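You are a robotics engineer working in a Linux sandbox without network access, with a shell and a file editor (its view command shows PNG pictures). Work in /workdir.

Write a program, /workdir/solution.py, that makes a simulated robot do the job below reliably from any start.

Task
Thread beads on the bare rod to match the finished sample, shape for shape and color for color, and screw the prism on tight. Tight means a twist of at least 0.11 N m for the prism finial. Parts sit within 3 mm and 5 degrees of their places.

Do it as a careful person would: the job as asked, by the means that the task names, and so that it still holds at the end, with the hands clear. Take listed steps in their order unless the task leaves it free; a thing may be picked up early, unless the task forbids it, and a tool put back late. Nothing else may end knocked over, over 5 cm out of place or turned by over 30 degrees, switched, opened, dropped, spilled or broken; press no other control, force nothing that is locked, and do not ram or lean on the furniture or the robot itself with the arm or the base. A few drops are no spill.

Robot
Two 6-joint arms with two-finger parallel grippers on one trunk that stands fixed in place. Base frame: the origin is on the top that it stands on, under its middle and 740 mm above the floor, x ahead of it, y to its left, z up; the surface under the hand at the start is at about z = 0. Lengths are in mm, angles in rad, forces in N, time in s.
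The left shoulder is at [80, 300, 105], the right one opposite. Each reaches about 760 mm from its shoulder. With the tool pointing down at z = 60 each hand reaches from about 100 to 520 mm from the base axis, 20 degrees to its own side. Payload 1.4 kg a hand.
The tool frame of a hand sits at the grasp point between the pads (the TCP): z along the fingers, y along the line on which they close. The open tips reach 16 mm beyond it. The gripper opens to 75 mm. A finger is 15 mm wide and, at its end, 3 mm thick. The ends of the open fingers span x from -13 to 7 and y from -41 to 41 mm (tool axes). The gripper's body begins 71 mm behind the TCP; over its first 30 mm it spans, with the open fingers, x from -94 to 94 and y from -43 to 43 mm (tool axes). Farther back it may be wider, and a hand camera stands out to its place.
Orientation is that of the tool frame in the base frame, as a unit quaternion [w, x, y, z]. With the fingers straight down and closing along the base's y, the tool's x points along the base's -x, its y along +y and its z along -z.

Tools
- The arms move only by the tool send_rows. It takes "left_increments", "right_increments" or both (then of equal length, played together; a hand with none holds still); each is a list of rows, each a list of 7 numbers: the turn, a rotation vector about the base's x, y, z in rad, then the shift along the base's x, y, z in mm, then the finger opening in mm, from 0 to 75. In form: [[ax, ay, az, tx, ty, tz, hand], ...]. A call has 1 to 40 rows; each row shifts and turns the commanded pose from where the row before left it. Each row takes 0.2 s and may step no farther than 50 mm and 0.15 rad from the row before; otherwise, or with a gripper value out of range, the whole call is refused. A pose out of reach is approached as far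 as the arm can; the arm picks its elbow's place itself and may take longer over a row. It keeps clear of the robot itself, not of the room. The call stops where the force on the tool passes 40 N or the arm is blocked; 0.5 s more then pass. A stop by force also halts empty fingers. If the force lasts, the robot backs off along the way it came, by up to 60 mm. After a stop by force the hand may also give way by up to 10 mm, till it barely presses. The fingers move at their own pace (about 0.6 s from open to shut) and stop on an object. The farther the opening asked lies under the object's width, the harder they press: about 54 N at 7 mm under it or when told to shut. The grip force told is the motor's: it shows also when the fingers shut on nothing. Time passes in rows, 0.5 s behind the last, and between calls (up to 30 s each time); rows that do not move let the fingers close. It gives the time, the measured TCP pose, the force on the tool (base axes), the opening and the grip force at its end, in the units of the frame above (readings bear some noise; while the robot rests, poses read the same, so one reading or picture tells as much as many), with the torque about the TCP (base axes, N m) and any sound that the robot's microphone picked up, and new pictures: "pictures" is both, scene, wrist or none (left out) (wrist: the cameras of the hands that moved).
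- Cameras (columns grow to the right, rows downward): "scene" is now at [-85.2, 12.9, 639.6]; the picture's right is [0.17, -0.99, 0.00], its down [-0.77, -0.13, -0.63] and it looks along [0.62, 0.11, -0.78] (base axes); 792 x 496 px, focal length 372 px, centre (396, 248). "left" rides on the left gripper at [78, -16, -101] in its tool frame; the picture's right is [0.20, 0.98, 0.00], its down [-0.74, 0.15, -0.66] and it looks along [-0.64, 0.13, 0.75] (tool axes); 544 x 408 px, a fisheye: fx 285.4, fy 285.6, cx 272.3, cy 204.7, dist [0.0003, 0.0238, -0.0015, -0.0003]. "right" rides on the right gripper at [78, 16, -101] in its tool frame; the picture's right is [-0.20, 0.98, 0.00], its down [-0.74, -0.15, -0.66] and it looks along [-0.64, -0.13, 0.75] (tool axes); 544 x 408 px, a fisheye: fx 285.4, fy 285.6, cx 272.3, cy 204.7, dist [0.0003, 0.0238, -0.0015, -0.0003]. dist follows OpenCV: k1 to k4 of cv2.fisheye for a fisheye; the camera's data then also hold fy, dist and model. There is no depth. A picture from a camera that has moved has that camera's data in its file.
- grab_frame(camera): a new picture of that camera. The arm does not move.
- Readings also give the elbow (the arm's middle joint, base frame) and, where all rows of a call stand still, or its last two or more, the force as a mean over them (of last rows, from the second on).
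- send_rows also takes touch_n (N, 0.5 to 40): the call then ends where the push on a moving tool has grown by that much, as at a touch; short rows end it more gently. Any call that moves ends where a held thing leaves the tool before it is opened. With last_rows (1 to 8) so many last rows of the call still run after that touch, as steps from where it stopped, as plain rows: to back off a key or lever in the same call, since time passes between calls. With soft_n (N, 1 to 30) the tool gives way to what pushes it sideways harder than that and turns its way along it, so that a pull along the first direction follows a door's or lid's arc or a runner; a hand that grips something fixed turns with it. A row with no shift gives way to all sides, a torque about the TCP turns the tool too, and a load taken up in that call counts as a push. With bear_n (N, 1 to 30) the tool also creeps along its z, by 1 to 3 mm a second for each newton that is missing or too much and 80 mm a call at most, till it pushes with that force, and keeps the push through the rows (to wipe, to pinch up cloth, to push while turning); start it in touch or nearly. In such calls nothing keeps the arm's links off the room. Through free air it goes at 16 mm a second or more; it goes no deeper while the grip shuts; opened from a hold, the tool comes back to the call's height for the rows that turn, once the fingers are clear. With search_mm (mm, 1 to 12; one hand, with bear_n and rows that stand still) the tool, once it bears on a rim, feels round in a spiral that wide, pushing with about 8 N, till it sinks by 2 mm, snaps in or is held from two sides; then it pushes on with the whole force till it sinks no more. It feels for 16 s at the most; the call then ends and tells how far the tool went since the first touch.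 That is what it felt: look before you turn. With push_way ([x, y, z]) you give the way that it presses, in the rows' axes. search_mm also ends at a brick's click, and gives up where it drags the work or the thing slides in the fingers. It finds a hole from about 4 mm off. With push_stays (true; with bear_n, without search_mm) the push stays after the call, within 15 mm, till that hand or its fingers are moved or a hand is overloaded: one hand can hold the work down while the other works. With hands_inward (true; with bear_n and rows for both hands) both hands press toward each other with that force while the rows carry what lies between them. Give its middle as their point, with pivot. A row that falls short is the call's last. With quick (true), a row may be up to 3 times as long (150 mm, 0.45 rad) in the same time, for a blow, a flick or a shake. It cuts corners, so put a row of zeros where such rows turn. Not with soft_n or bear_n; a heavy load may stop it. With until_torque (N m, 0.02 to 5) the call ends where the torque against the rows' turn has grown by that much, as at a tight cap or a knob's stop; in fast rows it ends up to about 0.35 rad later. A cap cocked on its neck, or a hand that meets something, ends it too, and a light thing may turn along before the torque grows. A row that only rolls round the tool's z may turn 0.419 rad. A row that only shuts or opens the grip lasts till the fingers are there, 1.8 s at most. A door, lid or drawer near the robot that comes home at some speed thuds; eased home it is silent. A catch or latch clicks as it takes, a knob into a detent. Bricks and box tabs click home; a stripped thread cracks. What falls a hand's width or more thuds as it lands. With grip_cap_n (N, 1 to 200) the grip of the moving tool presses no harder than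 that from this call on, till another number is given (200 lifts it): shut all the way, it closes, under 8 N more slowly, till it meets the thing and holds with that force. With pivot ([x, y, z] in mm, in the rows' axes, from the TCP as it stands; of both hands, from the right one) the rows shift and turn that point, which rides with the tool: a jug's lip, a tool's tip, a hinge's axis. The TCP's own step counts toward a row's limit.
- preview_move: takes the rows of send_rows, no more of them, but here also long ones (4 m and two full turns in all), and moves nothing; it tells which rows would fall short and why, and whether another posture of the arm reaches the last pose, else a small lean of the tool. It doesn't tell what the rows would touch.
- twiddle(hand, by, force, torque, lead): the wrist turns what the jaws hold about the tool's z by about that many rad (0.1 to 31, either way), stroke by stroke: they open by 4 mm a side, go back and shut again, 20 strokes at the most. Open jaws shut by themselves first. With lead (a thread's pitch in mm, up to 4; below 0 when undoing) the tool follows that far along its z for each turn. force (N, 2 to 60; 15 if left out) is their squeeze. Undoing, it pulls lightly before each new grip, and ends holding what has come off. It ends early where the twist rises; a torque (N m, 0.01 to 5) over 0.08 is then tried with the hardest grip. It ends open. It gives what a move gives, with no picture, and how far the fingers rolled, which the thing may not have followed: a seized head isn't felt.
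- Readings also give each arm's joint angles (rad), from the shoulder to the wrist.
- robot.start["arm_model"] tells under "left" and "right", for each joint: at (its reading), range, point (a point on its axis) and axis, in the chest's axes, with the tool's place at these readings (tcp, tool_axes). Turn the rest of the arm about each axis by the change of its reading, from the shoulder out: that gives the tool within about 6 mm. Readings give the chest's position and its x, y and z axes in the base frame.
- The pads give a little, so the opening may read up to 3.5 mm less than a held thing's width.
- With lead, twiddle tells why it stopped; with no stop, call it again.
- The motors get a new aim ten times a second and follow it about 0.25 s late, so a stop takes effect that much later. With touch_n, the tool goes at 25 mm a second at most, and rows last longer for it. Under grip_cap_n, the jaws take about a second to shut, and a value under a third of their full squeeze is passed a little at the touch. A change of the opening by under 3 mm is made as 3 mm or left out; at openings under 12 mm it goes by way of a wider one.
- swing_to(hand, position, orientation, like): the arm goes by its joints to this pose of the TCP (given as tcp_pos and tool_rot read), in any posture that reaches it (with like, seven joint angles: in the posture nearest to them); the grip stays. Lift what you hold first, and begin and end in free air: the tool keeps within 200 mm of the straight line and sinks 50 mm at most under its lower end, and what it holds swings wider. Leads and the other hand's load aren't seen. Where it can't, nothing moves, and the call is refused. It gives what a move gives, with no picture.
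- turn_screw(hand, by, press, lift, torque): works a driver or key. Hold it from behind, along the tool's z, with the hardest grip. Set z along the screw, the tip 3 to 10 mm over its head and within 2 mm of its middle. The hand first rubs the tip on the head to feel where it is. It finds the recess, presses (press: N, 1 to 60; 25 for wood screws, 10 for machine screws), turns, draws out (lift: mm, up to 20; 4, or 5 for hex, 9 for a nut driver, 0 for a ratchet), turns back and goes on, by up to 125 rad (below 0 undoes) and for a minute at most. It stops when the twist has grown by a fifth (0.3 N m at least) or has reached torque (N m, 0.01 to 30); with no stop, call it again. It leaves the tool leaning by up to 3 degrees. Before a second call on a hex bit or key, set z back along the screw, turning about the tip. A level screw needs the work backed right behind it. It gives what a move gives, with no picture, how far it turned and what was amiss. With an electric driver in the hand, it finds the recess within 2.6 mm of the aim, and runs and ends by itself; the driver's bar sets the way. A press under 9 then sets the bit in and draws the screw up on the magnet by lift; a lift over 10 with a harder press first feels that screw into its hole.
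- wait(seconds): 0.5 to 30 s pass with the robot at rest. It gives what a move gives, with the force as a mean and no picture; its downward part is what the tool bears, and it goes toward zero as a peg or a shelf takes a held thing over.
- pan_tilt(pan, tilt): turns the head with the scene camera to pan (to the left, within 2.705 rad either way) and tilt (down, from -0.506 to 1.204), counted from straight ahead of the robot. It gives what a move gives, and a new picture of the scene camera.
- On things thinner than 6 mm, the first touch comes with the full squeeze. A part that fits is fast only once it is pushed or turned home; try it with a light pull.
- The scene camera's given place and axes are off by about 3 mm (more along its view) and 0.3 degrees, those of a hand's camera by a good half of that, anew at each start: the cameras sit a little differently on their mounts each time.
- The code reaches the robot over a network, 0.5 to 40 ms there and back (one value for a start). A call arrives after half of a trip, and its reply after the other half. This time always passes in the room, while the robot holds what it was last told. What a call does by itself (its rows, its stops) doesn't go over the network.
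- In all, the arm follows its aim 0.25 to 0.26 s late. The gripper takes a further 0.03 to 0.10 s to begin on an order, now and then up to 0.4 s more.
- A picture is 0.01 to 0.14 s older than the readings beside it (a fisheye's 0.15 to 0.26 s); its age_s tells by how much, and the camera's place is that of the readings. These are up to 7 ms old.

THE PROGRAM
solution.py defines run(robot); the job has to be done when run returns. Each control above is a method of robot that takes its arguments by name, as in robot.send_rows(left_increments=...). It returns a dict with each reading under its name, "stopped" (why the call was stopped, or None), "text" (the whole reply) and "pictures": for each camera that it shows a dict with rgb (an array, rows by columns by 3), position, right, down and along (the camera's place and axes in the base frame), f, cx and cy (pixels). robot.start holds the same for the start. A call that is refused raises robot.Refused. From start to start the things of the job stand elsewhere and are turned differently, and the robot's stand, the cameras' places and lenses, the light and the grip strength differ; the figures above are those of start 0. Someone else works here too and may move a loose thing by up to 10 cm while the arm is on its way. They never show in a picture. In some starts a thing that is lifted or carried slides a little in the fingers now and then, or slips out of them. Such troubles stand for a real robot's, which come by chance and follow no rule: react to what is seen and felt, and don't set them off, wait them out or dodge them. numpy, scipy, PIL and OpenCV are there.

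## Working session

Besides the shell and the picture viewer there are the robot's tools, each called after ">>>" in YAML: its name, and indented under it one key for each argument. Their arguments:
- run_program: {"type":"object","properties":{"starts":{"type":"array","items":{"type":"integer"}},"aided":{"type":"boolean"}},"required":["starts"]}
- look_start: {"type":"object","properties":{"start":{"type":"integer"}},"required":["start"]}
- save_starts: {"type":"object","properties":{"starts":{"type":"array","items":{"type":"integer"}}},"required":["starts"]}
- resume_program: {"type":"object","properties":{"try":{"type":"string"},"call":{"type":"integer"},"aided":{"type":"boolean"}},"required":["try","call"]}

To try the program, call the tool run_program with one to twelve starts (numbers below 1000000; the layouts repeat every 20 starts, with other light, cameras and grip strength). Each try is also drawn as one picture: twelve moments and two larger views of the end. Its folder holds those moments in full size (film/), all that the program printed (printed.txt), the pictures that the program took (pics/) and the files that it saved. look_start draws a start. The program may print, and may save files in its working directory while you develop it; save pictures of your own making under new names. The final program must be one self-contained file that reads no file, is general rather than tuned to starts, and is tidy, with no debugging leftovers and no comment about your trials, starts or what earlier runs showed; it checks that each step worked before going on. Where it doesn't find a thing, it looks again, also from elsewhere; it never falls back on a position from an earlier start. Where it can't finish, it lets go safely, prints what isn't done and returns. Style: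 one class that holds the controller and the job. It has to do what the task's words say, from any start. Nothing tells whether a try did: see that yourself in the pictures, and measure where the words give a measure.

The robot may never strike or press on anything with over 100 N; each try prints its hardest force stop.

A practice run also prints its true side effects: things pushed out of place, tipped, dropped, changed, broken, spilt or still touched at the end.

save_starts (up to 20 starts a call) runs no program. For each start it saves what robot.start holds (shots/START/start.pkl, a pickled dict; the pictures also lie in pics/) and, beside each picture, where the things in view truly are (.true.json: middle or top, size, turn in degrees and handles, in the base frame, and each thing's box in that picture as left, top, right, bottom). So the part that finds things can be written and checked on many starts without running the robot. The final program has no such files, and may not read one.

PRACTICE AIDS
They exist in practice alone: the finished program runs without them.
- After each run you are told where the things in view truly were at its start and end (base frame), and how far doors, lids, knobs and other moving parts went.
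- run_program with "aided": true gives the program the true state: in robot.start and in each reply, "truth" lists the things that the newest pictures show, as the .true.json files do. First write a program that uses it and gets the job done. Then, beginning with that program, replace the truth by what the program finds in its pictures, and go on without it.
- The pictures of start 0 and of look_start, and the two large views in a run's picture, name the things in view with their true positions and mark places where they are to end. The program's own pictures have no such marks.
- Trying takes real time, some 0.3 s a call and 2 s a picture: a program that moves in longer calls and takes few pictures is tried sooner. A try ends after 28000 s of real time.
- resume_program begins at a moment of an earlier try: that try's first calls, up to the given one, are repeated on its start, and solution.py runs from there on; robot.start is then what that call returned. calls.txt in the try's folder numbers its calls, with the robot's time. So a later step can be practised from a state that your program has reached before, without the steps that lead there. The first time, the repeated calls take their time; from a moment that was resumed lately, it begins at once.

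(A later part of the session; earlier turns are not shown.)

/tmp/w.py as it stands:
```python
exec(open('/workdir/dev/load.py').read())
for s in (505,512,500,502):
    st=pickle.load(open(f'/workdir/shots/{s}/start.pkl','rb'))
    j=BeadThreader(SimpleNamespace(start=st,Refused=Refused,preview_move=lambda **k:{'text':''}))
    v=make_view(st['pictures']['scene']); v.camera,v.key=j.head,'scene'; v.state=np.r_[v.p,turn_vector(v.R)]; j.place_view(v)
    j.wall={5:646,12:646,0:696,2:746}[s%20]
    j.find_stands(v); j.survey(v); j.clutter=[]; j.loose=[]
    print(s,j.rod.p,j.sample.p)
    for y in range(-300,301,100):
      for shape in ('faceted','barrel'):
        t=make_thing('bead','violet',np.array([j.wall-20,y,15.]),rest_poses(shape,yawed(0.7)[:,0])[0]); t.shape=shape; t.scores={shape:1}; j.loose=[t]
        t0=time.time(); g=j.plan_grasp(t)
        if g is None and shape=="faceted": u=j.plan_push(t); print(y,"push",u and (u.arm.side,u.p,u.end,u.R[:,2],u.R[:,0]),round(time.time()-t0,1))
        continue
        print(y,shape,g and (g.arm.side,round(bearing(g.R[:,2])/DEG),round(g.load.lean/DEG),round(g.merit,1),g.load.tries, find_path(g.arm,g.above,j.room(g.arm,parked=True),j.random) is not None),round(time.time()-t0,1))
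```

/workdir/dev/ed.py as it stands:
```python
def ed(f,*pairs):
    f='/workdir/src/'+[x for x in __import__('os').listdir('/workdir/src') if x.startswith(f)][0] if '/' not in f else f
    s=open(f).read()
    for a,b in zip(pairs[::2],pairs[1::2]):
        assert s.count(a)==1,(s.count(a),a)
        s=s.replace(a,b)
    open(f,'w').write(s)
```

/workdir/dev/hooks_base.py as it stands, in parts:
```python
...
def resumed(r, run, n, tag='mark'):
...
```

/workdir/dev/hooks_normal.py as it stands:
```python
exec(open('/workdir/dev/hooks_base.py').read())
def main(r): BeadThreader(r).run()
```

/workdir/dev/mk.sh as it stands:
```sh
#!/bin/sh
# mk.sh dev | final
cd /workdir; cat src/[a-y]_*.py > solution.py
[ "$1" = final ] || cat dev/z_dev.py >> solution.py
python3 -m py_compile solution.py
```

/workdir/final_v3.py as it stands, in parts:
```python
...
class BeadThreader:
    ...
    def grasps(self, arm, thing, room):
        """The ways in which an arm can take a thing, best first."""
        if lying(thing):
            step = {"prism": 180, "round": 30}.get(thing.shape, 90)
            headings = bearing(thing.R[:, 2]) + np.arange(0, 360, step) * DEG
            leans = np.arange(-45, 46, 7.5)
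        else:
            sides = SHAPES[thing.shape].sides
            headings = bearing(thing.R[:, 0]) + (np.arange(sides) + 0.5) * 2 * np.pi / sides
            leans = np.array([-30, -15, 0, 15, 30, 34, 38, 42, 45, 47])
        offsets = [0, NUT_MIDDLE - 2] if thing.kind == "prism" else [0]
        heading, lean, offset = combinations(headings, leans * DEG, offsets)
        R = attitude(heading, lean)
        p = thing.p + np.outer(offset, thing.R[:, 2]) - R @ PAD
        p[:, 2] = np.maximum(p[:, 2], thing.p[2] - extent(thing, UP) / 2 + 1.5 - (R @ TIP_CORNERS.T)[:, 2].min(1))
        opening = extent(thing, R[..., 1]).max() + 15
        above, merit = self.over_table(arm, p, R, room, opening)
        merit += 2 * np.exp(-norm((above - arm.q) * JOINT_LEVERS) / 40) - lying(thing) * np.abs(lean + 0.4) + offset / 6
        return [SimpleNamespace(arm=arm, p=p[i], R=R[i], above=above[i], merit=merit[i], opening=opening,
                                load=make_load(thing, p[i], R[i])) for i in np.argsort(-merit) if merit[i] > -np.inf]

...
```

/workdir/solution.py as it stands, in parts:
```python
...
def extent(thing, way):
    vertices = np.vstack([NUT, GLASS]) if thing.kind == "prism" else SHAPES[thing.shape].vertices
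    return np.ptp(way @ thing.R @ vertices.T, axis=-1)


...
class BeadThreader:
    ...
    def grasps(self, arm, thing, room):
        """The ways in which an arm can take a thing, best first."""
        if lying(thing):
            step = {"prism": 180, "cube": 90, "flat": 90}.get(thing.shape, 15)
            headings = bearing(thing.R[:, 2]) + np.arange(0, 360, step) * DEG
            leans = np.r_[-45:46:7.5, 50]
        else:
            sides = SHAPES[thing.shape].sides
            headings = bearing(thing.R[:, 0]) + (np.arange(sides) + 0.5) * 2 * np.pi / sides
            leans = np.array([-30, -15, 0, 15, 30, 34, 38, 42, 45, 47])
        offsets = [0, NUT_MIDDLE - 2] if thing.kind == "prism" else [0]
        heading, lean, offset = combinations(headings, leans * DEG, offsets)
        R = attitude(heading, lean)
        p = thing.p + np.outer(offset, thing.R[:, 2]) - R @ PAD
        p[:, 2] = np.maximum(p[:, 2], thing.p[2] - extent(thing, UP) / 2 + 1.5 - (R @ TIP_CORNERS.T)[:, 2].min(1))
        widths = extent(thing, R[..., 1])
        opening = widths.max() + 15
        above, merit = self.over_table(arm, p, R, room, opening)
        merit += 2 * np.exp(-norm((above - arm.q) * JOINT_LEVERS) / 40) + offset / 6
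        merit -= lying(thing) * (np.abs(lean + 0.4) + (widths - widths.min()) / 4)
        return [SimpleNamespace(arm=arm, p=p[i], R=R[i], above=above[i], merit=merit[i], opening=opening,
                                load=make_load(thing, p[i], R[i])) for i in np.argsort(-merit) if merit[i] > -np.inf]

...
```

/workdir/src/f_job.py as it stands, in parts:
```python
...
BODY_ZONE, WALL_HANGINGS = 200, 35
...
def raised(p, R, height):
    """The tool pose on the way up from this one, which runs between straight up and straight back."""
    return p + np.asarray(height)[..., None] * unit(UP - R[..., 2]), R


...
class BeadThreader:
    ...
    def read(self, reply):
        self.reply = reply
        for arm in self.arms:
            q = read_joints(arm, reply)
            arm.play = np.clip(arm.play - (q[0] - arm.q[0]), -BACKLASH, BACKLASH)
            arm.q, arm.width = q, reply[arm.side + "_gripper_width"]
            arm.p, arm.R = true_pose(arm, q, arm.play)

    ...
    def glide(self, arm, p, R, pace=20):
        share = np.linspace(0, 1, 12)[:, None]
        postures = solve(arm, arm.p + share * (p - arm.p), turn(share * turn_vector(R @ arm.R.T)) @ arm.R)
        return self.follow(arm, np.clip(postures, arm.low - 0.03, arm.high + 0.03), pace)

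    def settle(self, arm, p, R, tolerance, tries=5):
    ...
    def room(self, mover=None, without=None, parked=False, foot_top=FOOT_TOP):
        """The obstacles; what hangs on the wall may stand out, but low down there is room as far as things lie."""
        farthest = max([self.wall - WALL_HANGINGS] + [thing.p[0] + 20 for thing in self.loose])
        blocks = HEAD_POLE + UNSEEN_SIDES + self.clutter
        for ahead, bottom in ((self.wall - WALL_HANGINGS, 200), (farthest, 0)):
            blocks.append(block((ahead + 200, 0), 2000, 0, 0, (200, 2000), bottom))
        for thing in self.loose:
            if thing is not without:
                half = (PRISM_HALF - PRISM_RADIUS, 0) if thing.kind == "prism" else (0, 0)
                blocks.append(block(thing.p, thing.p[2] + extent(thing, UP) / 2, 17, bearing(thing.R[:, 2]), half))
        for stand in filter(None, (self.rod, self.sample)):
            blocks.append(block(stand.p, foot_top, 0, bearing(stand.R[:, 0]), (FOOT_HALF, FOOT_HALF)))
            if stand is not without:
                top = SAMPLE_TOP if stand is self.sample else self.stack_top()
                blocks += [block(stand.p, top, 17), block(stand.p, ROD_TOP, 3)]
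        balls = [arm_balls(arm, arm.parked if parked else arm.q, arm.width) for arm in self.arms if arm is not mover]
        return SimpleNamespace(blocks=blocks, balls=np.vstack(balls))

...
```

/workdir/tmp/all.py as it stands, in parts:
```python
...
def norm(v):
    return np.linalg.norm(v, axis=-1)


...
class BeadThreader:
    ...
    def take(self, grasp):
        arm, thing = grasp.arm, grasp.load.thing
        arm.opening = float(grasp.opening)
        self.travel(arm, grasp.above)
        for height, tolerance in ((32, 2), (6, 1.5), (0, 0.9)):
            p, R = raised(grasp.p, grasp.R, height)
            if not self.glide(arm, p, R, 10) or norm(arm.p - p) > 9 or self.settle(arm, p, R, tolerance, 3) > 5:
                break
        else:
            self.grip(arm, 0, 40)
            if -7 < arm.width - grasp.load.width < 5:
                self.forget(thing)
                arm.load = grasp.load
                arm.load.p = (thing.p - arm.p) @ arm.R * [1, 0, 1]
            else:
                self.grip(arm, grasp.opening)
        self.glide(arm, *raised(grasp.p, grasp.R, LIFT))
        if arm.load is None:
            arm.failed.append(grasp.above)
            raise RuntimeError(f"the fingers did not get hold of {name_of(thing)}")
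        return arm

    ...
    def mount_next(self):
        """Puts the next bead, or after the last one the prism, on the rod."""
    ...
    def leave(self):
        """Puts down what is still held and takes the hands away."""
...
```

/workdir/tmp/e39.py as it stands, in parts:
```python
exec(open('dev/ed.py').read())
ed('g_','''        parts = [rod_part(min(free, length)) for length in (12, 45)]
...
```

>>> run_program:
  starts: [30005,200]
  aided: true

```text
start 30005: the program ran to its end; ended at 528 s after 243 calls; force stops 0; side effects: none; picture: runs/059_start30005/film.png
truly, at the start (base frame, mm): marble foot middle [378.0, -172.0, 132.0], turned 58.0 degrees; flat onyx bead middle [140.0, -85.0, 7.0], turned -12.0 degrees; round amethyst bead middle [138.0, -11.0, 14.0], turned 180.0 degrees; flat moonstone bead middle [162.0, 80.0, 7.0], turned -27.0 degrees; faceted lapis bead middle [283.0, 51.0, 13.0], turned 7.0 degrees; cube amber bead middle [80.0, 132.0, 11.0], turned -69.0 degrees; barrel jade bead middle [251.0, -48.0, 13.0], turned -105.0 degrees; flat moonstone bead middle [193.0, 294.0, 7.0], turned -167.0 degrees; round rose quartz bead middle [441.0, 57.0, 14.0], turned 110.0 degrees; cube lapis bead middle [324.0, 375.0, 11.0], turned -159.0 degrees; faceted amethyst bead middle [348.0, 61.0, 13.0], turned 140.0 degrees; prism finial middle [370.0, 206.0, 17.0], turned -75.0 degrees; bangle bar middle [372.0, -410.0, 23.0], turned -88.0 degrees; square post middle [292.0, -370.0, 14.0], turned 4.0 degrees; finished sample middle [514.0, 173.0, 158.0], turned -108.0 degrees; barrel amber bead middle [223.0, 239.0, 13.0], turned -53.0 degrees
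truly, at the end (base frame, mm): marble foot middle [378.0, -172.0, 132.0], turned 58.0 degrees; flat onyx bead middle [140.0, -85.0, 7.0], turned -12.0 degrees; round amethyst bead middle [138.0, -11.0, 14.0], turned 180.0 degrees; flat moonstone bead middle [162.0, 80.0, 7.0], turned -27.0 degrees; faceted lapis bead middle [283.0, 51.0, 13.0], turned 7.0 degrees; cube amber bead middle [80.0, 132.0, 11.0], turned -69.0 degrees; barrel jade bead middle [251.0, -48.0, 13.0], turned -105.0 degrees; flat moonstone bead middle [193.0, 294.0, 7.0], turned -167.0 degrees; round rose quartz bead middle [441.0, 57.0, 14.0], turned 110.0 degrees; faceted amethyst bead middle [599.0, 122.0, 13.0], turned -34.0 degrees; prism finial middle [370.0, 206.0, 17.0], turned -75.0 degrees; finished sample middle [514.0, 173.0, 158.0], turned -108.0 degrees; round jade bead middle [304.0, -18.0, 14.0], turned -154.0 degrees; barrel amber bead middle [223.0, 239.0, 13.0], turned -53.0 degrees; bangle bar middle [372.0, -410.0, 23.0], turned -88.0 degrees; square post middle [292.0, -370.0, 14.0], turned 4.0 degrees
A setback: the fingers did not get hold of the faceted violet bead.
A setback: the fingers did not get hold of the faceted violet bead.
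A setback: the faceted violet bead left the fingers.
A setback: no hand can get at the faceted violet bead.
A setback: no hand can get at the faceted violet bead.
A setback: no hand can get at the faceted violet bead.
A setback: no hand can get at the faceted violet bead.
A setback: no hand can get at the faceted violet bead.
A setback: no hand can get at the faceted violet bead.
A setback: no hand can get at the faceted violet bead.
A setback: no hand can get at the faceted violet bead.
A setback: no hand can get at the faceted violet bead.
A setback: no hand can get at the faceted violet bead.
A setback: no hand can get at the faceted violet bead.
Traceback (most recent call last):
  File "solution.py", line 1986, in run
    try: main(r)
         ~~~~^^^
  File "<string>", line 27, in main
  File "solution.py", line 1960, in g
    try: r = f(j, *a, **k)
             ~^^^^^^^^^^^^
  File "solution.py", line 1960, in g
    try: r = f(j, *a, **k)
             ~^^^^^^^^^^^^
  File "solution.py", line 1745, in mount_next
    raise RuntimeError(reason)
RuntimeError: no hand can get at the faceted violet bead

start 200: the program ran to its end; ended at 327 s after 175 calls; force stops 0; side effects: none; picture: runs/059_start200/film.png
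truly, at the start (base frame, mm): marble foot middle [257.0, 44.0, 132.0], turned -72.0 degrees; flat onyx bead middle [380.0, 85.0, 7.0], turned 124.0 degrees; round amethyst bead middle [120.0, 86.0, 14.0], turned 9.0 degrees; flat moonstone bead middle [227.0, -191.0, 7.0], turned 5.0 degrees; faceted lapis bead middle [334.0, 191.0, 13.0], turned -133.0 degrees; cube amber bead middle [313.0, 325.0, 11.0], turned -66.0 degrees; barrel jade bead middle [412.0, 11.0, 13.0], turned -16.0 degrees; flat moonstone bead middle [362.0, 396.0, 7.0], turned -143.0 degrees; round rose quartz bead middle [305.0, -187.0, 14.0], turned 129.0 degrees; cube lapis bead middle [409.0, 184.0, 11.0], turned 44.0 degrees; faceted amethyst bead middle [474.0, -91.0, 13.0], turned -76.0 degrees; prism finial middle [144.0, 17.0, 17.0], turned -102.0 degrees; square post middle [342.0, -420.0, 14.0], turned 4.0 degrees; medium ring cone middle [262.0, -355.0, 34.0], turned -90.0 degrees; bangle bar middle [422.0, -460.0, 23.0], turned -88.0 degrees; barrel amber bead middle [273.0, 189.0, 13.0], turned -53.0 degrees
truly, at the end (base frame, mm): marble foot middle [257.0, 44.0, 132.0], turned -72.0 degrees; flat onyx bead middle [380.0, 85.0, 7.0], turned 124.0 degrees; round amethyst bead middle [120.0, 86.0, 14.0], turned 9.0 degrees; flat moonstone bead middle [227.0, -191.0, 7.0], turned 5.0 degrees; faceted lapis bead middle [334.0, 191.0, 13.0], turned -133.0 degrees; cube amber bead middle [313.0, 325.0, 11.0], turned -66.0 degrees; barrel jade bead middle [412.0, 11.0, 13.0], turned -16.0 degrees; flat moonstone bead middle [362.0, 396.0, 7.0], turned -143.0 degrees; round rose quartz bead middle [305.0, -187.0, 14.0], turned 129.0 degrees; cube lapis bead middle [409.0, 184.0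, 11.0], turned 44.0 degrees; faceted amethyst bead middle [257.0, 43.0, 49.0], turned -75.0 degrees; prism finial middle [144.0, 17.0, 17.0], turned -102.0 degrees; square post middle [342.0, -420.0, 14.0], turned 4.0 degrees; medium ring cone middle [262.0, -355.0, 34.0], turned -90.0 degrees; short ring cone middle [267.0, -422.0, 26.0], turned -90.0 degrees; bangle bar middle [422.0, -460.0, 23.0], turned -88.0 degrees
```

```bash
cd /workdir; for s in 30005 200; do echo == $s; grep -v "survey\|stops so far" runs/059_start$s/out.txt | cut -c1-190 | head -48; done
```

```text
== 30005
wall 646.0
wall 646.0
chosen right -29.99999999999999 [617.6   0.   20.5]
[74]   settle [ 0.7 -0.9  0.6]
[76]   settle [ 0.7 -0.9 -1.2]
[80]   settle [ 0.  -0.9 -1.7]
[82] TAKEN width 29.7 29.8 [ 1.1 -0.   6.1]
[85]   settle [0.1 1.  0. ]
[100] APPROACH the faceted violet bead [620.2   3.   14.9] tilt 90 left lean 50 merit 3.0 relay
[103]   settle [-0.3 -1.7  1.3]
[107]   settle [-1.5  0.  -5.2]
  [108] !! take: the fingers did not get hold of the faceted violet bead
[114] APPROACH the faceted violet bead [619.4   1.9  14.9] tilt 90 right lean 50 merit 2.7 relay
[119]   settle [-0.4  1.8 -2.1]
[123]   settle [-1.8  0.1 -5.3]
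  [124] !! take: the fingers did not get hold of the faceted violet bead
[130] APPROACH the faceted violet bead [619.4   2.4  14.9] tilt 90 left lean 50 merit -1.7 relay
[133]   settle [-0.5 -1.3 -1.3]
[135]   settle [ 0.7 -0.6 -0.7]
[138]   settle [ 0.8  0.1 -0.5]
  [140] TEXT ['stopped in row 7 (left hand): the held thing left the tool; the commanded pose is now the measured one']
  [140] !! send: the faceted violet bead left the fingers
[158] PUSH the faceted violet bead [616.7  73.4  14.4] ('right', array([607.1,  87.7,  28.5]), array([611.7,  34.3,  28.5]), array([-7.8, -0.7, -6.2]), array([ 5.2,  4.6, -7.2]), np.float64(
[164]   settle [-0.2 -2.  -5.7]
[168] PUSHED
[183] PUSH the faceted violet bead [598.8 117.7  13. ] None
  [183] !! push_out: no hand can get at the faceted violet bead
[189] PUSH the faceted violet bead [598.5 117.7  13. ] None
  [189] !! push_out: no hand can get at the faceted violet bead
[195] PUSH the faceted violet bead [597.8 117.8  13. ] None
  [195] !! push_out: no hand can get at the faceted violet bead
[201] PUSH the faceted violet bead [597.8 117.9  13. ] None
  [201] !! push_out: no hand can get at the faceted violet bead
[207] PUSH the faceted violet bead [597.9 117.8  13. ] None
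  [207] !! push_out: no hand can get at the faceted violet bead
[213] PUSH the faceted violet bead [598.1 117.9  13. ] None
  [213] !! push_out: no hand can get at the faceted violet bead
[219] PUSH the faceted violet bead [598.  117.9  13. ] None
  [219] !! push_out: no hand can get at the faceted violet bead
[225] PUSH the faceted violet bead [598.2 118.1  13. ] None
  [225] !! push_out: no hand can get at the faceted violet bead
[231] PUSH the faceted violet bead [598.2 118.3  13. ] None
  [231] !! push_out: no hand can get at the faceted violet bead
[237] PUSH the faceted violet bead [598.2 118.3  13. ] None
  [237] !! push_out: no hand can get at the faceted violet bead
[243] PUSH the faceted violet bead [598.8 118.3  13. ] None
  [243] !! push_out: no hand can get at the faceted violet bead
  [243] !! mount_next: no hand can get at the faceted violet bead
== 200
wall 698.0
wall 698.0
chosen right -15.000000000000002 [667.6 -50.   20.5]
[75]   settle [-1.1  1.5 -1.2]
[78]   settle [-0.4  0.5  0.1]
[79]   settle [-0.7  0.2 -0.7]
[81] TAKEN width 30.0 29.8 [ 0.3 -0.   5.2]
[85]   settle [0.5 1.8 0. ]
[104] APPROACH the faceted violet bead [674.4 -47.1  14.4] tilt 51 right lean 50 merit 3.9 relay
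[106]   settle [-1.   0.7 -2.3]
[108]   settle [0.5 0.9 0.4]
[112]   settle [-1.2  0.5 -0.5]
[114] TAKEN width 29.8 29.8 [ 0.2 -0.   8. ]
[117]   settle [ 0.9 -0.7  0.3]
[120] PUT [ 207.8 -106.2   14.4]
[136] APPROACH the faceted violet bead [ 207.1 -103.7   14.4] tilt 51 left lean 7 merit 13.8 
[139]   settle [ 0.9  1.  -0.3]
[141]   settle [ 0.5  0.5 -1.7]
[142]   settle [0.6 0.5 0.2]
[144] TAKEN width 29.8 29.8 [-1.1 -0.   4.3]
[145]   settle [-2.2  0.7 -1.2]
[147]   load [-0.3  0.7  4.3] [ 0.5 -0.6  0. ] end [237.6  68.1 289.6] m 0.04
[147]   rod [255.9  45.5 263.3] [-0.2  0.3 -0.2] [array([-0.1,  0.1,  0. ])] m [0.87]
[149]   settle [-0.7  0.4 -2.1]
[153]   rod [257.1  44.9 262.9] [ 1.  -0.3 -0.6] [array([-0.2,  0.2, -0.3]), array([-0.1, -0.1,  0.6])] m [0.79, 0.83]
[153]   load [-0.8  0.9  5.4] [ 0.6 -0.7  0. ] end [256.4  45.1 271.2] m 0.88
[157]   settle [ 0.3 -0.3 -0.3]
[164] ENTER None [-0.3 -0.4 -7.7] h -52
[167]   load [-0.8  0.8  5.3] [0.  0.2 0. ] end [256.6  44.3 255.2] m 0.88
  [169] TEXT ['heard: thud']
[173]   SHOWS True 0.86
[173] MOUNTED 1
calls 175 real 248 cpu 59
```

```bash
cd /workdir; python3 - <<'E'
import pickle,numpy as np
np.set_printoptions(precision=1,suppress=True,linewidth=190)
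L=pickle.load(open('runs/059_start30005/log.pkl','rb'))
for i in list(range(97,110))+list(range(128,146)):
    n,k,o=L[i]
    inc=k.get('left_increments')
    tr=[(t['centre']) for t in o.get('truth') or [] if 'faceted amethyst' in t['name']]
    if 'left_tcp_pos' in o: print(i+1,n,inc and (len(inc),np.sum(inc,0)[3:6],inc[-1][6]),o['left_tcp_pos'],o['left_force'],o['left_gripper_width'],tr)
    else: print(i+1,n,tr)
E
```

```text
98 preview_move [[620.0, 7.0, 15.0]]
99 preview_move [[620.0, 7.0, 15.0]]
100 preview_move [[620.0, 7.0, 15.0]]
101 send_rows (4, array([ 0.5,  0.6, -0.1]), 46.15386460912282) [590.2, 8.4, 77.7] [1.1, -0.7, -0.8] 45.8 [[620.0, 7.0, 15.0]]
102 send_rows (6, array([ 11.8,  -0.8, -25.3]), 46.15386460912282) [600.3, 7.0, 58.0] [-0.3, 0.1, -0.1] 45.8 [[620.0, 7.0, 15.0]]
103 send_rows (1, array([ 0.9,  0.3, -1.5]), 46.15386460912282) [601.9, 6.9, 57.4] [1.4, -1.6, 1.0] 45.8 [[620.0, 7.0, 15.0]]
104 send_rows (6, array([ 11. ,  -0.7, -23.5]), 46.15386460912282) [612.5, 5.9, 33.5] [-0.6, 1.6, 0.7] 45.8 [[620.0, 7.0, 15.0]]
105 send_rows (1, array([-0.1,  0.6, -0.7]), 46.15386460912282) [613.8, 5.3, 34.1] [1.5, -1.2, 0.1] 45.8 [[620.0, 7.0, 15.0]]
106 send_rows (1, array([-1.1,  1.1, -1.2]), 46.15386460912282) [611.9, 7.4, 27.0] [0.8, -0.5, -1.0] 45.8 [[620.0, 7.0, 15.0]]
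107 send_rows (1, array([ 0.4, -0.6,  4.5]), 46.15386460912282) [611.6, 7.8, 27.4] [1.7, -1.6, -1.0] 45.8 [[620.0, 7.0, 15.0]]
108 send_rows (6, array([-22.8,   1.5,  48.8]), 46.15386460912282) [591.5, 8.9, 78.0] [0.5, -0.7, -0.5] 45.8 [[620.0, 7.0, 15.0]]
109 send_rows (24, array([-264.9,  388.2,  358.9]), 46.15386460912282) [327.1, 396.3, 441.9] [0.8, 0.1, 0.3] 45.8 [[620.0, 7.0, 15.0]]
110 wait None [326.8, 397.1, 441.7] [-0.2, 0.3, 0.3] 45.8 [[620.0, 7.0, 15.0]]
129 wait None [587.0, 4.3, 76.7] [0.5, -0.5, 0.2] 45.8 [[620.0, 7.0, 15.0]]
130 grab_frame [[620.0, 7.0, 15.0]]
131 send_rows (6, array([ 12. ,   1.6, -25. ]), 46.15386299496435) [600.0, 7.1, 62.6] [-0.3, 0.5, 0.4] 45.8 [[620.0, 7.0, 15.0]]
132 send_rows (1, array([ 0.5, -0.3, -4.9]), 46.15386299496435) [599.4, 6.9, 56.2] [-2.8, 2.0, -0.2] 45.8 [[620.0, 7.0, 15.0]]
133 send_rows (1, array([ 0.9, -0.1,  0.2]), 46.15386299496435) [600.9, 6.7, 55.1] [-1.3, 0.7, 0.0] 45.8 [[620.0, 7.0, 15.0]]
134 send_rows (6, array([ 11. ,  -0.5, -23.5]), 46.15386299496435) [610.2, 5.2, 30.7] [-1.0, 0.4, 0.3] 45.8 [[620.0, 7.0, 15.0]]
135 send_rows (1, array([1.1, 0.8, 1.8]), 46.15386299496435) [612.9, 6.9, 32.2] [-1.6, 1.1, 0.0] 45.8 [[620.0, 7.0, 15.0]]
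136 send_rows (4, array([ 2.5, -0.1, -5.4]), 46.15386299496435) [614.5, 5.1, 28.4] [0.1, 1.2, 0.4] 45.8 [[620.0, 7.0, 15.0]]
137 send_rows (1, array([-0.3,  0.8, -0.7]), 46.15386299496435) [615.8, 7.1, 28.1] [0.5, 0.1, -0.1] 45.8 [[620.0, 7.0, 15.0]]
138 send_rows (1, array([-1.4, -0.8, -0.4]), 46.15386299496435) [615.4, 7.1, 27.1] [1.6, -1.7, 1.2] 45.8 [[620.0, 7.0, 15.0]]
139 send_rows (1, array([0., 0., 0.]), 0.0) [613.5, 7.3, 22.8] [-0.8, 0.8, 0.6] 29.7 [[620.0, 9.0, 16.0]]
140 send_rows (7, array([-25.4,   1.3,  54.2]), 0.0) [589.7, 9.7, 74.1] [2.1, -0.6, 0.2] 0.0 [[618.0, 78.0, 15.0]]
141 send_rows (23, array([-263.7,  387.8,  363.1]), 0.0) [326.4, 395.6, 438.6] [0.0, -0.8, 1.1] 0.0 [[618.0, 78.0, 15.0]]
142 wait None [326.2, 396.1, 438.7] [-0.2, -0.1, 0.2] 0.0 [[618.0, 78.0, 15.0]]
143 grab_frame [[618.0, 78.0, 15.0]]
144 send_rows (20, array([ 190. , -344.5, -305.8]), 75.0) [516.2, 51.2, 137.2] [0.7, 0.5, -1.1] 74.9 [[618.0, 78.0, 15.0]]
145 wait None [516.1, 51.2, 137.2] [1.2, -0.3, 0.2] 74.9 [[618.0, 78.0, 15.0]]
146 grab_frame [[618.0, 78.0, 15.0]]
```

View /workdir/runs/059_start30005/film.png

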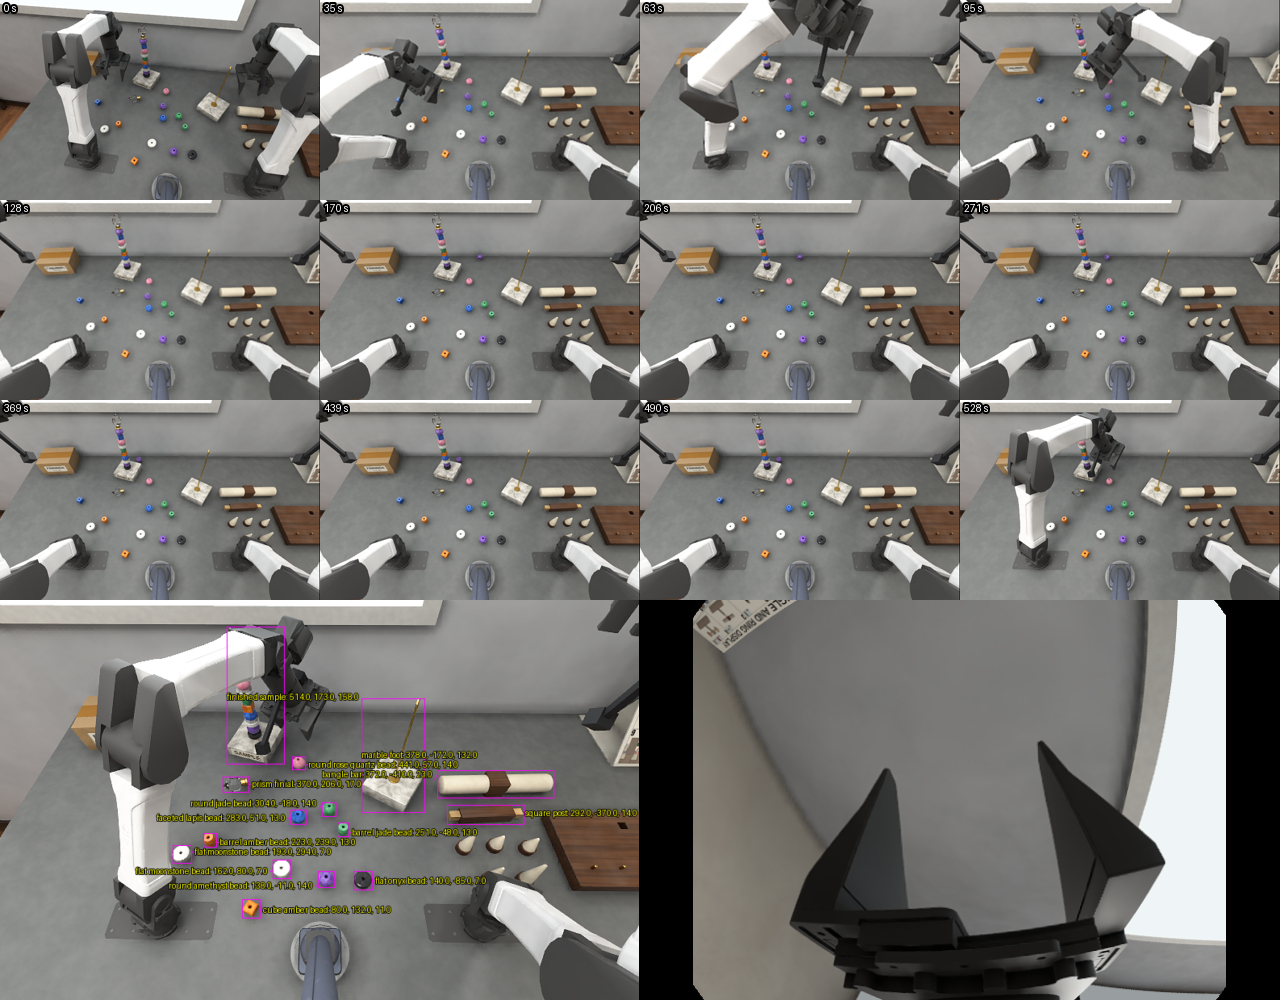

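```bash
cd /workdir; cat > /tmp/e.py <<'E'
exec(open('dev/ed.py').read())
ed('f_', '''        """The obstacles; what hangs on the wall may stand out, but low down there is room as far as things lie."""
        farthest = max([self.wall - WALL_HANGINGS] + [thing.p[0] + 20 for thing in self.loose])
''', '''        """The obstacles. What hangs on the wall may stand out; the wall itself is behind every loose thing."""
        farthest = max([self.wall - 8] + [thing.p[0] + 20 for thing in self.loose])
''')
ed('g_', '''        for height, tolerance in ((32, 2), (6, 1.5), (0, 0.9)):
            p, R = raised(grasp.p, grasp.R, height)
            if not self.glide(arm, p, R, 10) or norm(arm.p - p) > 9 or self.settle(arm, p, R, tolerance, 3) > 5:
''', '''        for height, tolerance, limit in ((32, 2, 8), (6, 1.5, 7), (0, 0.9, 5)):
            p, R = raised(grasp.p, grasp.R, height)
            if not self.glide(arm, p, R, 10) or norm(arm.p - p) > 9 or self.settle(arm, p, R, tolerance, 3) > limit:
''')
E
python3 /tmp/e.py; ls runs/059_start30005/st | grep mark
cat > dev/hooks.py <<'E'
exec(open('/workdir/dev/hooks_base.py').read())
def main(r):
    j = resumed(r, '059_start30005', 143, 'look')
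    j.mount_next(); j.leave()
E
sh dev/mk.sh dev
```

```text
0088_mark.pkl
```

>>> resume_program:
  try: "059_start30005"
  call: 143
  aided: true

```text
start 30005: the program ran to its end; ended at 433 s after 100 calls; force stops 0; side effects: none; picture: runs/060_start30005/film.png
truly, at the start (base frame, mm): marble foot middle [378.0, -172.0, 132.0], turned 58.0 degrees; flat onyx bead middle [140.0, -85.0, 7.0], turned -12.0 degrees; round amethyst bead middle [138.0, -11.0, 14.0], turned 180.0 degrees; flat moonstone bead middle [162.0, 80.0, 7.0], turned -27.0 degrees; faceted lapis bead middle [283.0, 51.0, 13.0], turned 7.0 degrees; cube amber bead middle [80.0, 132.0, 11.0], turned -69.0 degrees; barrel jade bead middle [251.0, -48.0, 13.0], turned -105.0 degrees; flat moonstone bead middle [193.0, 294.0, 7.0], turned -167.0 degrees; round rose quartz bead middle [441.0, 57.0, 14.0], turned 110.0 degrees; cube lapis bead middle [324.0, 375.0, 11.0], turned -159.0 degrees; faceted amethyst bead middle [348.0, 61.0, 13.0], turned 140.0 degrees; prism finial middle [370.0, 206.0, 17.0], turned -75.0 degrees; bangle bar middle [372.0, -410.0, 23.0], turned -88.0 degrees; square post middle [292.0, -370.0, 14.0], turned 4.0 degrees; finished sample middle [514.0, 173.0, 158.0], turned -108.0 degrees; barrel amber bead middle [223.0, 239.0, 13.0], turned -53.0 degrees
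truly, at the end (base frame, mm): 
A setback: the faceted violet bead left the fingers.
```

```bash
cd /workdir; grep -v "survey\|stops so far" runs/060_start30005/out.txt | cut -c1-190 | head -48; cat dev/slips.py
```

```text
[154] APPROACH the faceted violet bead [617.6  73.3  14.4] tilt 51 left lean 50 merit 3.3 relay
[156]   settle [ 0.4 -0.5  1.6]
[158]   settle [ 0.8 -0.3 -0.5]
[162]   settle [ 0.2 -1.6 -0.5]
[164] TAKEN width 28.7 31.5 [-0.9  0.   6.4]
  [165] TEXT ['heard: thud', 'stopped in row 12 (left hand): the held thing left the tool; the commanded pose is now the measured one']
  [165] !! send: the faceted violet bead left the fingers
[177] APPROACH the faceted violet bead [597.6 -64.8  13. ] tilt 0 left lean 47 merit 6.6 relay
[179]   settle [-0.3 -1.3  1.2]
[180]   settle [-1.2 -0.4  1.1]
[184]   settle [-0.6 -0.5 -3.4]
[186] TAKEN width 30.1 29.8 [-2.9  0.   4.8]
[188]   settle [-1.  -0.5  1.8]
[191] PUT [347.   84.6  13. ]
[200] APPROACH the faceted violet bead [347.5  84.7  13. ] tilt 0 right lean 42 merit 14.3 
[202]   settle [-1.3  1.2  0.2]
[205]   settle [-0.3  1.3 -0.4]
[209]   settle [-0.6 -0.3 -1.8]
[211] TAKEN width 29.7 29.8 [-2.3 -0.   5.9]
[212]   settle [-0.8  1.2  1.5]
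[214]   load [-2.1  0.2  6.5] [-0.6 -0.4  0. ] end [ 350.8 -182.2  292.4] m 0.07
[214]   rod [ 379.  -173.   262.8] [ 2.7  1.  -0.7] [array([-0.3, -0.1,  0.1])] m [0.89]
[216]   settle [-0.9  0.8  0.4]
[220]   rod [ 375.9 -174.2  263.5] [-0.3 -0.2 -0. ] [array([-0.1, -0. , -0.4]), array([-0. ,  0.1,  0.4])] m [0.89, 0.91]
[220]   load [-1.3  0.2  5.9] [-0.4 -0.5  0. ] end [ 374.5 -173.3  273.8] m 0.76
[225]   settle [-0.2  0.3  0. ]
[232] ENTER None [  0.1   0.1 -10.5] h 22
[235]   load [-1.1  0.2  5.8] [-0.3  0.1  0. ] end [ 375.9 -174.1  252.8] m 0.83
  [237] TEXT ['heard: thud']
[241]   SHOWS True 0.78
[241] MOUNTED 1
calls 243 real 139 cpu 25
import pickle,sys,glob,numpy as np
for run in sys.argv[1:]:
    try: L=pickle.load(open(f'{run}/log.pkl','rb'))
    except Exception: continue
    for i,(n,k,o) in enumerate(L):
        if 'left the tool' in o['text']:
            h='left' if 'left_increments' in k else 'right'; p=np.array(o[h+'_tcp_pos'])
            g=max(m for m in range(i) if L[m][1].get('grip_cap_n')==40); pg=np.array(L[g][2][h+'_tcp_pos'])
            def T(a,b,step):
                for m in range(a,b,step):
                    for t in L[m][2].get('truth') or []: yield m,t
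            name=next((t['name'] for m,t in T(g,0,-1) if np.linalg.norm(np.array(t['centre'])-pg)<30),'?')
            after=[(m-i,t['centre']) for m,t in T(i,min(i+6,len(L)),1) if t['name']==name]
            print(run[-11:],i+1,'+',i-g,name,'w',L[g][2][h+'_gripper_width'],'F',L[g][2][h+'_grasp_force'],o['text'].split('\n')[0][:18],'of',len(k[h+'_increments']),'at',p.round(),after[:2] if 'moon' in name else after[:1],after[-1:])
```

```bash
cd /workdir; python3 dev/slips.py runs/0[2-6]* | cut -c1-170; grep -l "left the fingers" runs/04[02]*/printed.txt runs/051*/printed.txt | while read f; do echo $f $(grep "left the fingers" $f | cut -c12-); done
```

```text
020_start13 512 + 1 cube lapis bead w 21.4 F 32.5 t: 953.8 of 7 at [429. 316.  81.] [(0, [443.0, 314.0, 11.0])] [(5, [443.0, 314.0, 11.0])]
020_start13 573 + 2 faceted amethyst bead w 30.0 F 33.4 t: 1055.6 of 14 at [392.  -5. 367.] [(0, [606.0, -199.0, 14.0])] [(5, [607.0, -200.0, 13.0])]
/020_start3 137 + 8 flat onyx bead w 34.5 F 35.8 t: 277.2 of 28 at [432. 325. 337.] [(0, [416.0, 233.0, 8.0])] [(5, [417.0, 233.0, 7.0])]
/020_start4 179 + 2 flat moonstone bead w 33.0 F 32.6 t: 343.1 of 17 at [199.  89. 179.] [(0, [293.0, -295.0, 7.0]), (0, [146.0, 108.0, 7.0])] [(5, [146.0, 108.0, 7.0])]
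/020_start6 212 + 1 flat moonstone bead w 33.3 F 37.5 t: 386.2 of 7 at [151. 158.  74.] [(0, [310.0, -194.0, 7.0]), (0, [155.0, 168.0, 7.0])] [(5, [155.0, 168.0, 7.0])]
/021_start4 179 + 2 flat moonstone bead w 33.0 F 32.6 t: 343.1 of 17 at [199.  89. 179.] [(0, [293.0, -295.0, 7.0]), (0, [146.0, 108.0, 7.0])] [(5, [146.0, 108.0, 7.0])]
022_start37 102 + 2 flat onyx bead w 35.6 F 32.5 t: 217.0 of 15 at [ 321. -126.  145.] [(0, [331.0, -129.0, 7.0])] [(5, [331.0, -129.0, 7.0])]
030_start32 152 + 1 round amethyst bead w 31.5 F 38.2 t: 264.4 of 7 at [320. -47.  78.] [(0, [456.0, -76.0, 15.0])] [(5, [455.0, -95.0, 15.0])]
030_start42 107 + 1 flat onyx bead w 33.4 F 33.6 t: 193.1 of 7 at [ 187. -172.   80.] [(0, [201.0, -174.0, 7.0])] [(5, [201.0, -174.0, 7.0])]
030_start42 340 + 1 cube amber bead w 21.5 F 33.1 t: 550.3 of 8 at [357. 206.  71.] [(0, [373.0, 205.0, 11.0])] [(5, [373.0, 205.0, 11.0])]
030_start46 262 + 2 faceted lapis bead w 30.0 F 33.6 t: 399.4 of 16 at [420. 109. 231.] [(0, [476.0, 139.0, 15.0])] [(5, [477.0, 139.0, 15.0])]
030_start48 150 + 2 round amethyst bead w 31.2 F 33.1 t: 266.2 of 13 at [280. 109. 139.] [(0, [188.0, 157.0, 15.0])] [(5, [193.0, 154.0, 15.0])]
030_start48 351 + 1 flat moonstone bead w 33.3 F 33.0 t: 499.6 of 7 at [ 343. -199.   78.] [(0, [352.0, -206.0, 7.0]), (0, [261.0, 221.0, 7.0])] [(5, [261.0, 221.0, 7.0])
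030_start48 783 + 1 prism finial w 33.1 F 32.1 t: 1074.0 of 7 at [110.  38.  73.] [(0, [105.0, 39.0, 16.0])] [(5, [105.0, 39.0, 16.0])]
032_start43 394 + 2 flat moonstone bead w 35.6 F 36.1 t: 630.0 of 13 at [ 235. -121.  238.] [(0, [270.0, -137.0, 7.0]), (0, [149.0, -75.0, 85.0])] [(5, [149.0, -75.0, 85.
032_start58 512 + 2 cube lapis bead w 21.2 F 34.7 t: 799.1 of 15 at [391. 259. 138.] [(0, [381.0, 321.0, 11.0])] [(5, [381.0, 321.0, 11.0])]
032_start67 283 + 2 round amethyst bead w 29.6 F 33.0 t: 394.3 of 13 at [422. 161. 182.] [(0, [245.0, 160.0, 16.0])] [(5, [245.0, 160.0, 16.0])]
032_start71 382 + 1 flat moonstone bead w 35.0 F 33.9 t: 603.1 of 6 at [ 501. -133.   57.] [(0, [502.0, -122.0, 7.0]), (0, [303.0, 40.0, 85.0])] [(5, [303.0, 40.0, 85.0])
032_start71 399 + 2 flat moonstone bead w 33.0 F 37.5 t: 630.0 of 16 at [355.  23. 356.] [(0, [500.0, 96.0, 9.0]), (0, [303.0, 40.0, 85.0])] [(5, [303.0, 40.0, 85.0])]
033_start50 97 + 2 flat onyx bead w 35.5 F 40.7 t: 180.7 of 24 at [ 262. -181.  105.] [(0, [200.0, -184.0, 7.0])] [(5, [200.0, -184.0, 7.0])]
34_start107 197 + 2 ? w 33.3 F 32.6 t: 321.3 of 14 at [300. -29. 245.] [] []
034_start50 461 + 2 flat moonstone bead w 33.0 F 40.9 t: 637.5 of 16 at [411. 234. 110.] [(0, [323.0, 370.0, 85.0]), (0, [416.0, 216.0, 7.0])] [(5, [416.0, 216.0, 7.0])]
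034_start56 353 + 2 barrel jade bead w 23.0 F 35.5 t: 562.0 of 14 at [429. -59. 227.] [(0, [532.0, 82.0, 12.0])] [(5, [532.0, 82.0, 12.0])]
034_start66 594 + 2 prism finial w 33.4 F 35.2 t: 882.1 of 8 at [270. -94.  84.] [(0, [292.0, -232.0, 16.0])] [(5, [292.0, -232.0, 16.0])]
034_start87 449 + 1 ? w 33.1 F 32.1 t: 677.6 of 7 at [187. -73.  89.] [] []
035_start56 353 + 2 barrel jade bead w 23.0 F 35.5 t: 562.0 of 14 at [429. -59. 227.] [(0, [532.0, 82.0, 12.0])] [(5, [532.0, 82.0, 12.0])]
036_start56 353 + 2 barrel jade bead w 23.0 F 35.5 t: 562.0 of 14 at [429. -59. 227.] [(0, [532.0, 82.0, 12.0])] [(5, [532.0, 82.0, 12.0])]
037_start56 353 + 2 barrel jade bead w 23.0 F 35.5 t: 562.0 of 14 at [429. -59. 227.] [(0, [532.0, 82.0, 12.0])] [(5, [532.0, 82.0, 12.0])]
038_start56 353 + 2 barrel jade bead w 23.0 F 35.5 t: 562.0 of 14 at [429. -59. 227.] [(0, [532.0, 82.0, 12.0])] [(5, [532.0, 82.0, 12.0])]
39_start123 594 + 1 prism finial w 31.0 F 34.4 t: 907.6 of 7 at [ 295. -203.   71.] [(0, [293.0, -214.0, 16.0])] [(5, [293.0, -214.0, 16.0])]
39_start128 528 + 2 faceted amethyst bead w 29.9 F 36.6 t: 803.5 of 13 at [316.  37. 296.] [(0, [416.0, -311.0, 16.0])] [(5, [417.0, -294.0, 15.0])]
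39_start130 294 + 2 flat moonstone bead w 35.6 F 39.1 t: 379.3 of 22 at [387. 223. 392.] [(0, [485.0, 96.0, 17.0]), (0, [409.0, 256.0, 7.0])] [(5, [363.0, 200.0, 7.0])]
41_start208 535 + 2 faceted amethyst bead w 29.9 F 36.3 t: 811.0 of 13 at [208. -28. 154.] [(0, [162.0, 76.0, 15.0])] [(5, [162.0, 76.0, 15.0])]
41_start215 483 + 2 cube lapis bead w 21.3 F 32.1 t: 757.9 of 17 at [346. 128. 242.] [(0, [398.0, 122.0, 11.0])] [(5, [398.0, 122.0, 11.0])]
41_start215 569 + 1 faceted amethyst bead w 30.0 F 32.6 t: 895.7 of 7 at [475.   6.  62.] [(0, [478.0, -10.0, 13.0])] [(5, [478.0, -10.0, 13.0])]
41_start218 567 + 2 faceted amethyst bead w 30.0 F 34.3 t: 862.5 of 15 at [245. -64. 316.] [(0, [350.0, -272.0, 14.0])] [(5, [351.0, -273.0, 13.0])]
1_start5010 597 + 2 faceted amethyst bead w 29.9 F 39.1 t: 826.9 of 18 at [336. 302. 287.] [(0, [672.0, 292.0, 16.0])] [(5, [671.0, 296.0, 15.0])]
1_start6012 257 + 1 faceted lapis bead w 29.9 F 39.3 t: 423.6 of 7 at [171. 102.  69.] [(0, [140.0, 168.0, 15.0])] [(5, [137.0, 173.0, 15.0])]
1_start6012 569 + 2 cube lapis bead w 21.2 F 38.7 t: 869.2 of 26 at [158.  39. 220.] [(0, [202.0, 171.0, 11.0])] [(5, [202.0, 171.0, 11.0])]
1_start6012 674 + 2 faceted amethyst bead w 29.9 F 37.0 t: 1018.7 of 14 at [ 242. -228.  182.] [(0, [192.0, -332.0, 13.0])] [(5, [192.0, -332.0, 13.0])]
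1_start9016 563 + 2 faceted amethyst bead w 29.8 F 35.8 t: 845.4 of 13 at [393. -20. 291.] [(0, [477.0, -101.0, 13.0])] [(5, [477.0, -101.0, 13.0])]
49_start123 105 + 2 flat onyx bead w 35.6 F 35.3 t: 198.6 of 16 at [ 239. -116.  331.] [(0, [250.0, -145.0, 7.0])] [(5, [250.0, -145.0, 7.0])]
49_start130 144 + 2 round amethyst bead w 29.4 F 36.0 t: 261.5 of 21 at [414. 248. 278.] [(0, [266.0, 313.0, 17.0])] [(5, [259.0, 317.0, 15.0])]
49_start135 414 + 2 round rose quartz bead w 29.4 F 32.3 t: 680.4 of 13 at [284.  -4. 289.] [(0, [259.0, -47.0, 15.0])] [(5, [259.0, -47.0, 15.0])]
49_start218 287 + 2 faceted lapis bead w 29.9 F 34.5 t: 462.6 of 40 at [ 239. -128.  119.] [(0, [156.0, -449.0, 15.0])] [(5, [152.0, -452.0, 13.0])]
49_start218 343 + 2 faceted lapis bead w 29.9 F 34.2 t: 558.6 of 24 at [ 258. -473.  173.] [(0, [317.0, -470.0, 15.0])] [(5, [317.0, -470.0, 15.0])]
_start30005 140 + 1 faceted amethyst bead w 29.7 F 37.3 t: 264.8 of 7 at [590.  10.  74.] [(0, [618.0, 78.0, 15.0])] [(5, [618.0, 78.0, 15.0])]
_start30005 140 + 1 faceted amethyst bead w 29.7 F 37.3 t: 264.8 of 7 at [590.  10.  74.] [(0, [618.0, 78.0, 15.0])] [(5, [618.0, 78.0, 15.0])]
_start30005 165 + 2 faceted amethyst bead w 28.7 F 35.1 t: 308.2 of 32 at [506.  31. 248.] [(0, [600.0, -60.0, 13.0])] [(5, [600.0, -61.0, 13.0])]
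runs/040_start5010/printed.txt the round violet bead left the fingers. the faceted blue bead left the fingers.
runs/040_start6012/printed.txt the round violet bead left the fingers. the flat white bead left the fingers.
runs/040_start9016/printed.txt the round pink bead left the fingers. the round pink bead left the fingers. the round pink bead left the fingers.
runs/042_start19015/printed.txt the flat white bead left the fingers. the round pink bead left the fingers.
runs/042_start20018/printed.txt the faceted blue bead left the fingers. the prism left the fingers.
runs/042_start23003/printed.txt the flat white bead left the fingers.
runs/051_start30005/printed.txt the faceted violet bead left the fingers.
runs/051_start31006/printed.txt the faceted blue bead left the fingers.
runs/051_start36019/printed.txt the flat black bead left the fingers.
```

```bash
cd /workdir; cat > /tmp/e.py <<'E'
exec(open('dev/ed.py').read())
ed('g_', '''        widths = extent(thing, R[..., 1])
        opening = widths.max() + 15
''', '''        opening = extent(thing, R[..., 1]).max() + 15
        askew = np.abs(np.sin(2 * (heading - headings[0]))) * (thing.shape != "round")
''', '(widths - widths.min()) / 4)', '4 * askew)')
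E
python3 /tmp/e.py; cp dev/hooks_normal.py dev/hooks.py; sh dev/mk.sh final; awk 'length>120' solution.py; grep -c '^class' solution.py; python3 -m pyflakes solution.py 2>&1 | head; cp solution.py final_v4.py; cp -r src src_bak61; md5sum solution.py; sed -i 's/^        continue$//' /tmp/w.py; OMP_NUM_THREADS=1 python3 /tmp/w.py | grep -c "True"
```

```text
1
python3.13: No module named pyflakes
1c0a902769a51527cc5eb1d4c73b6995  solution.py
34
```

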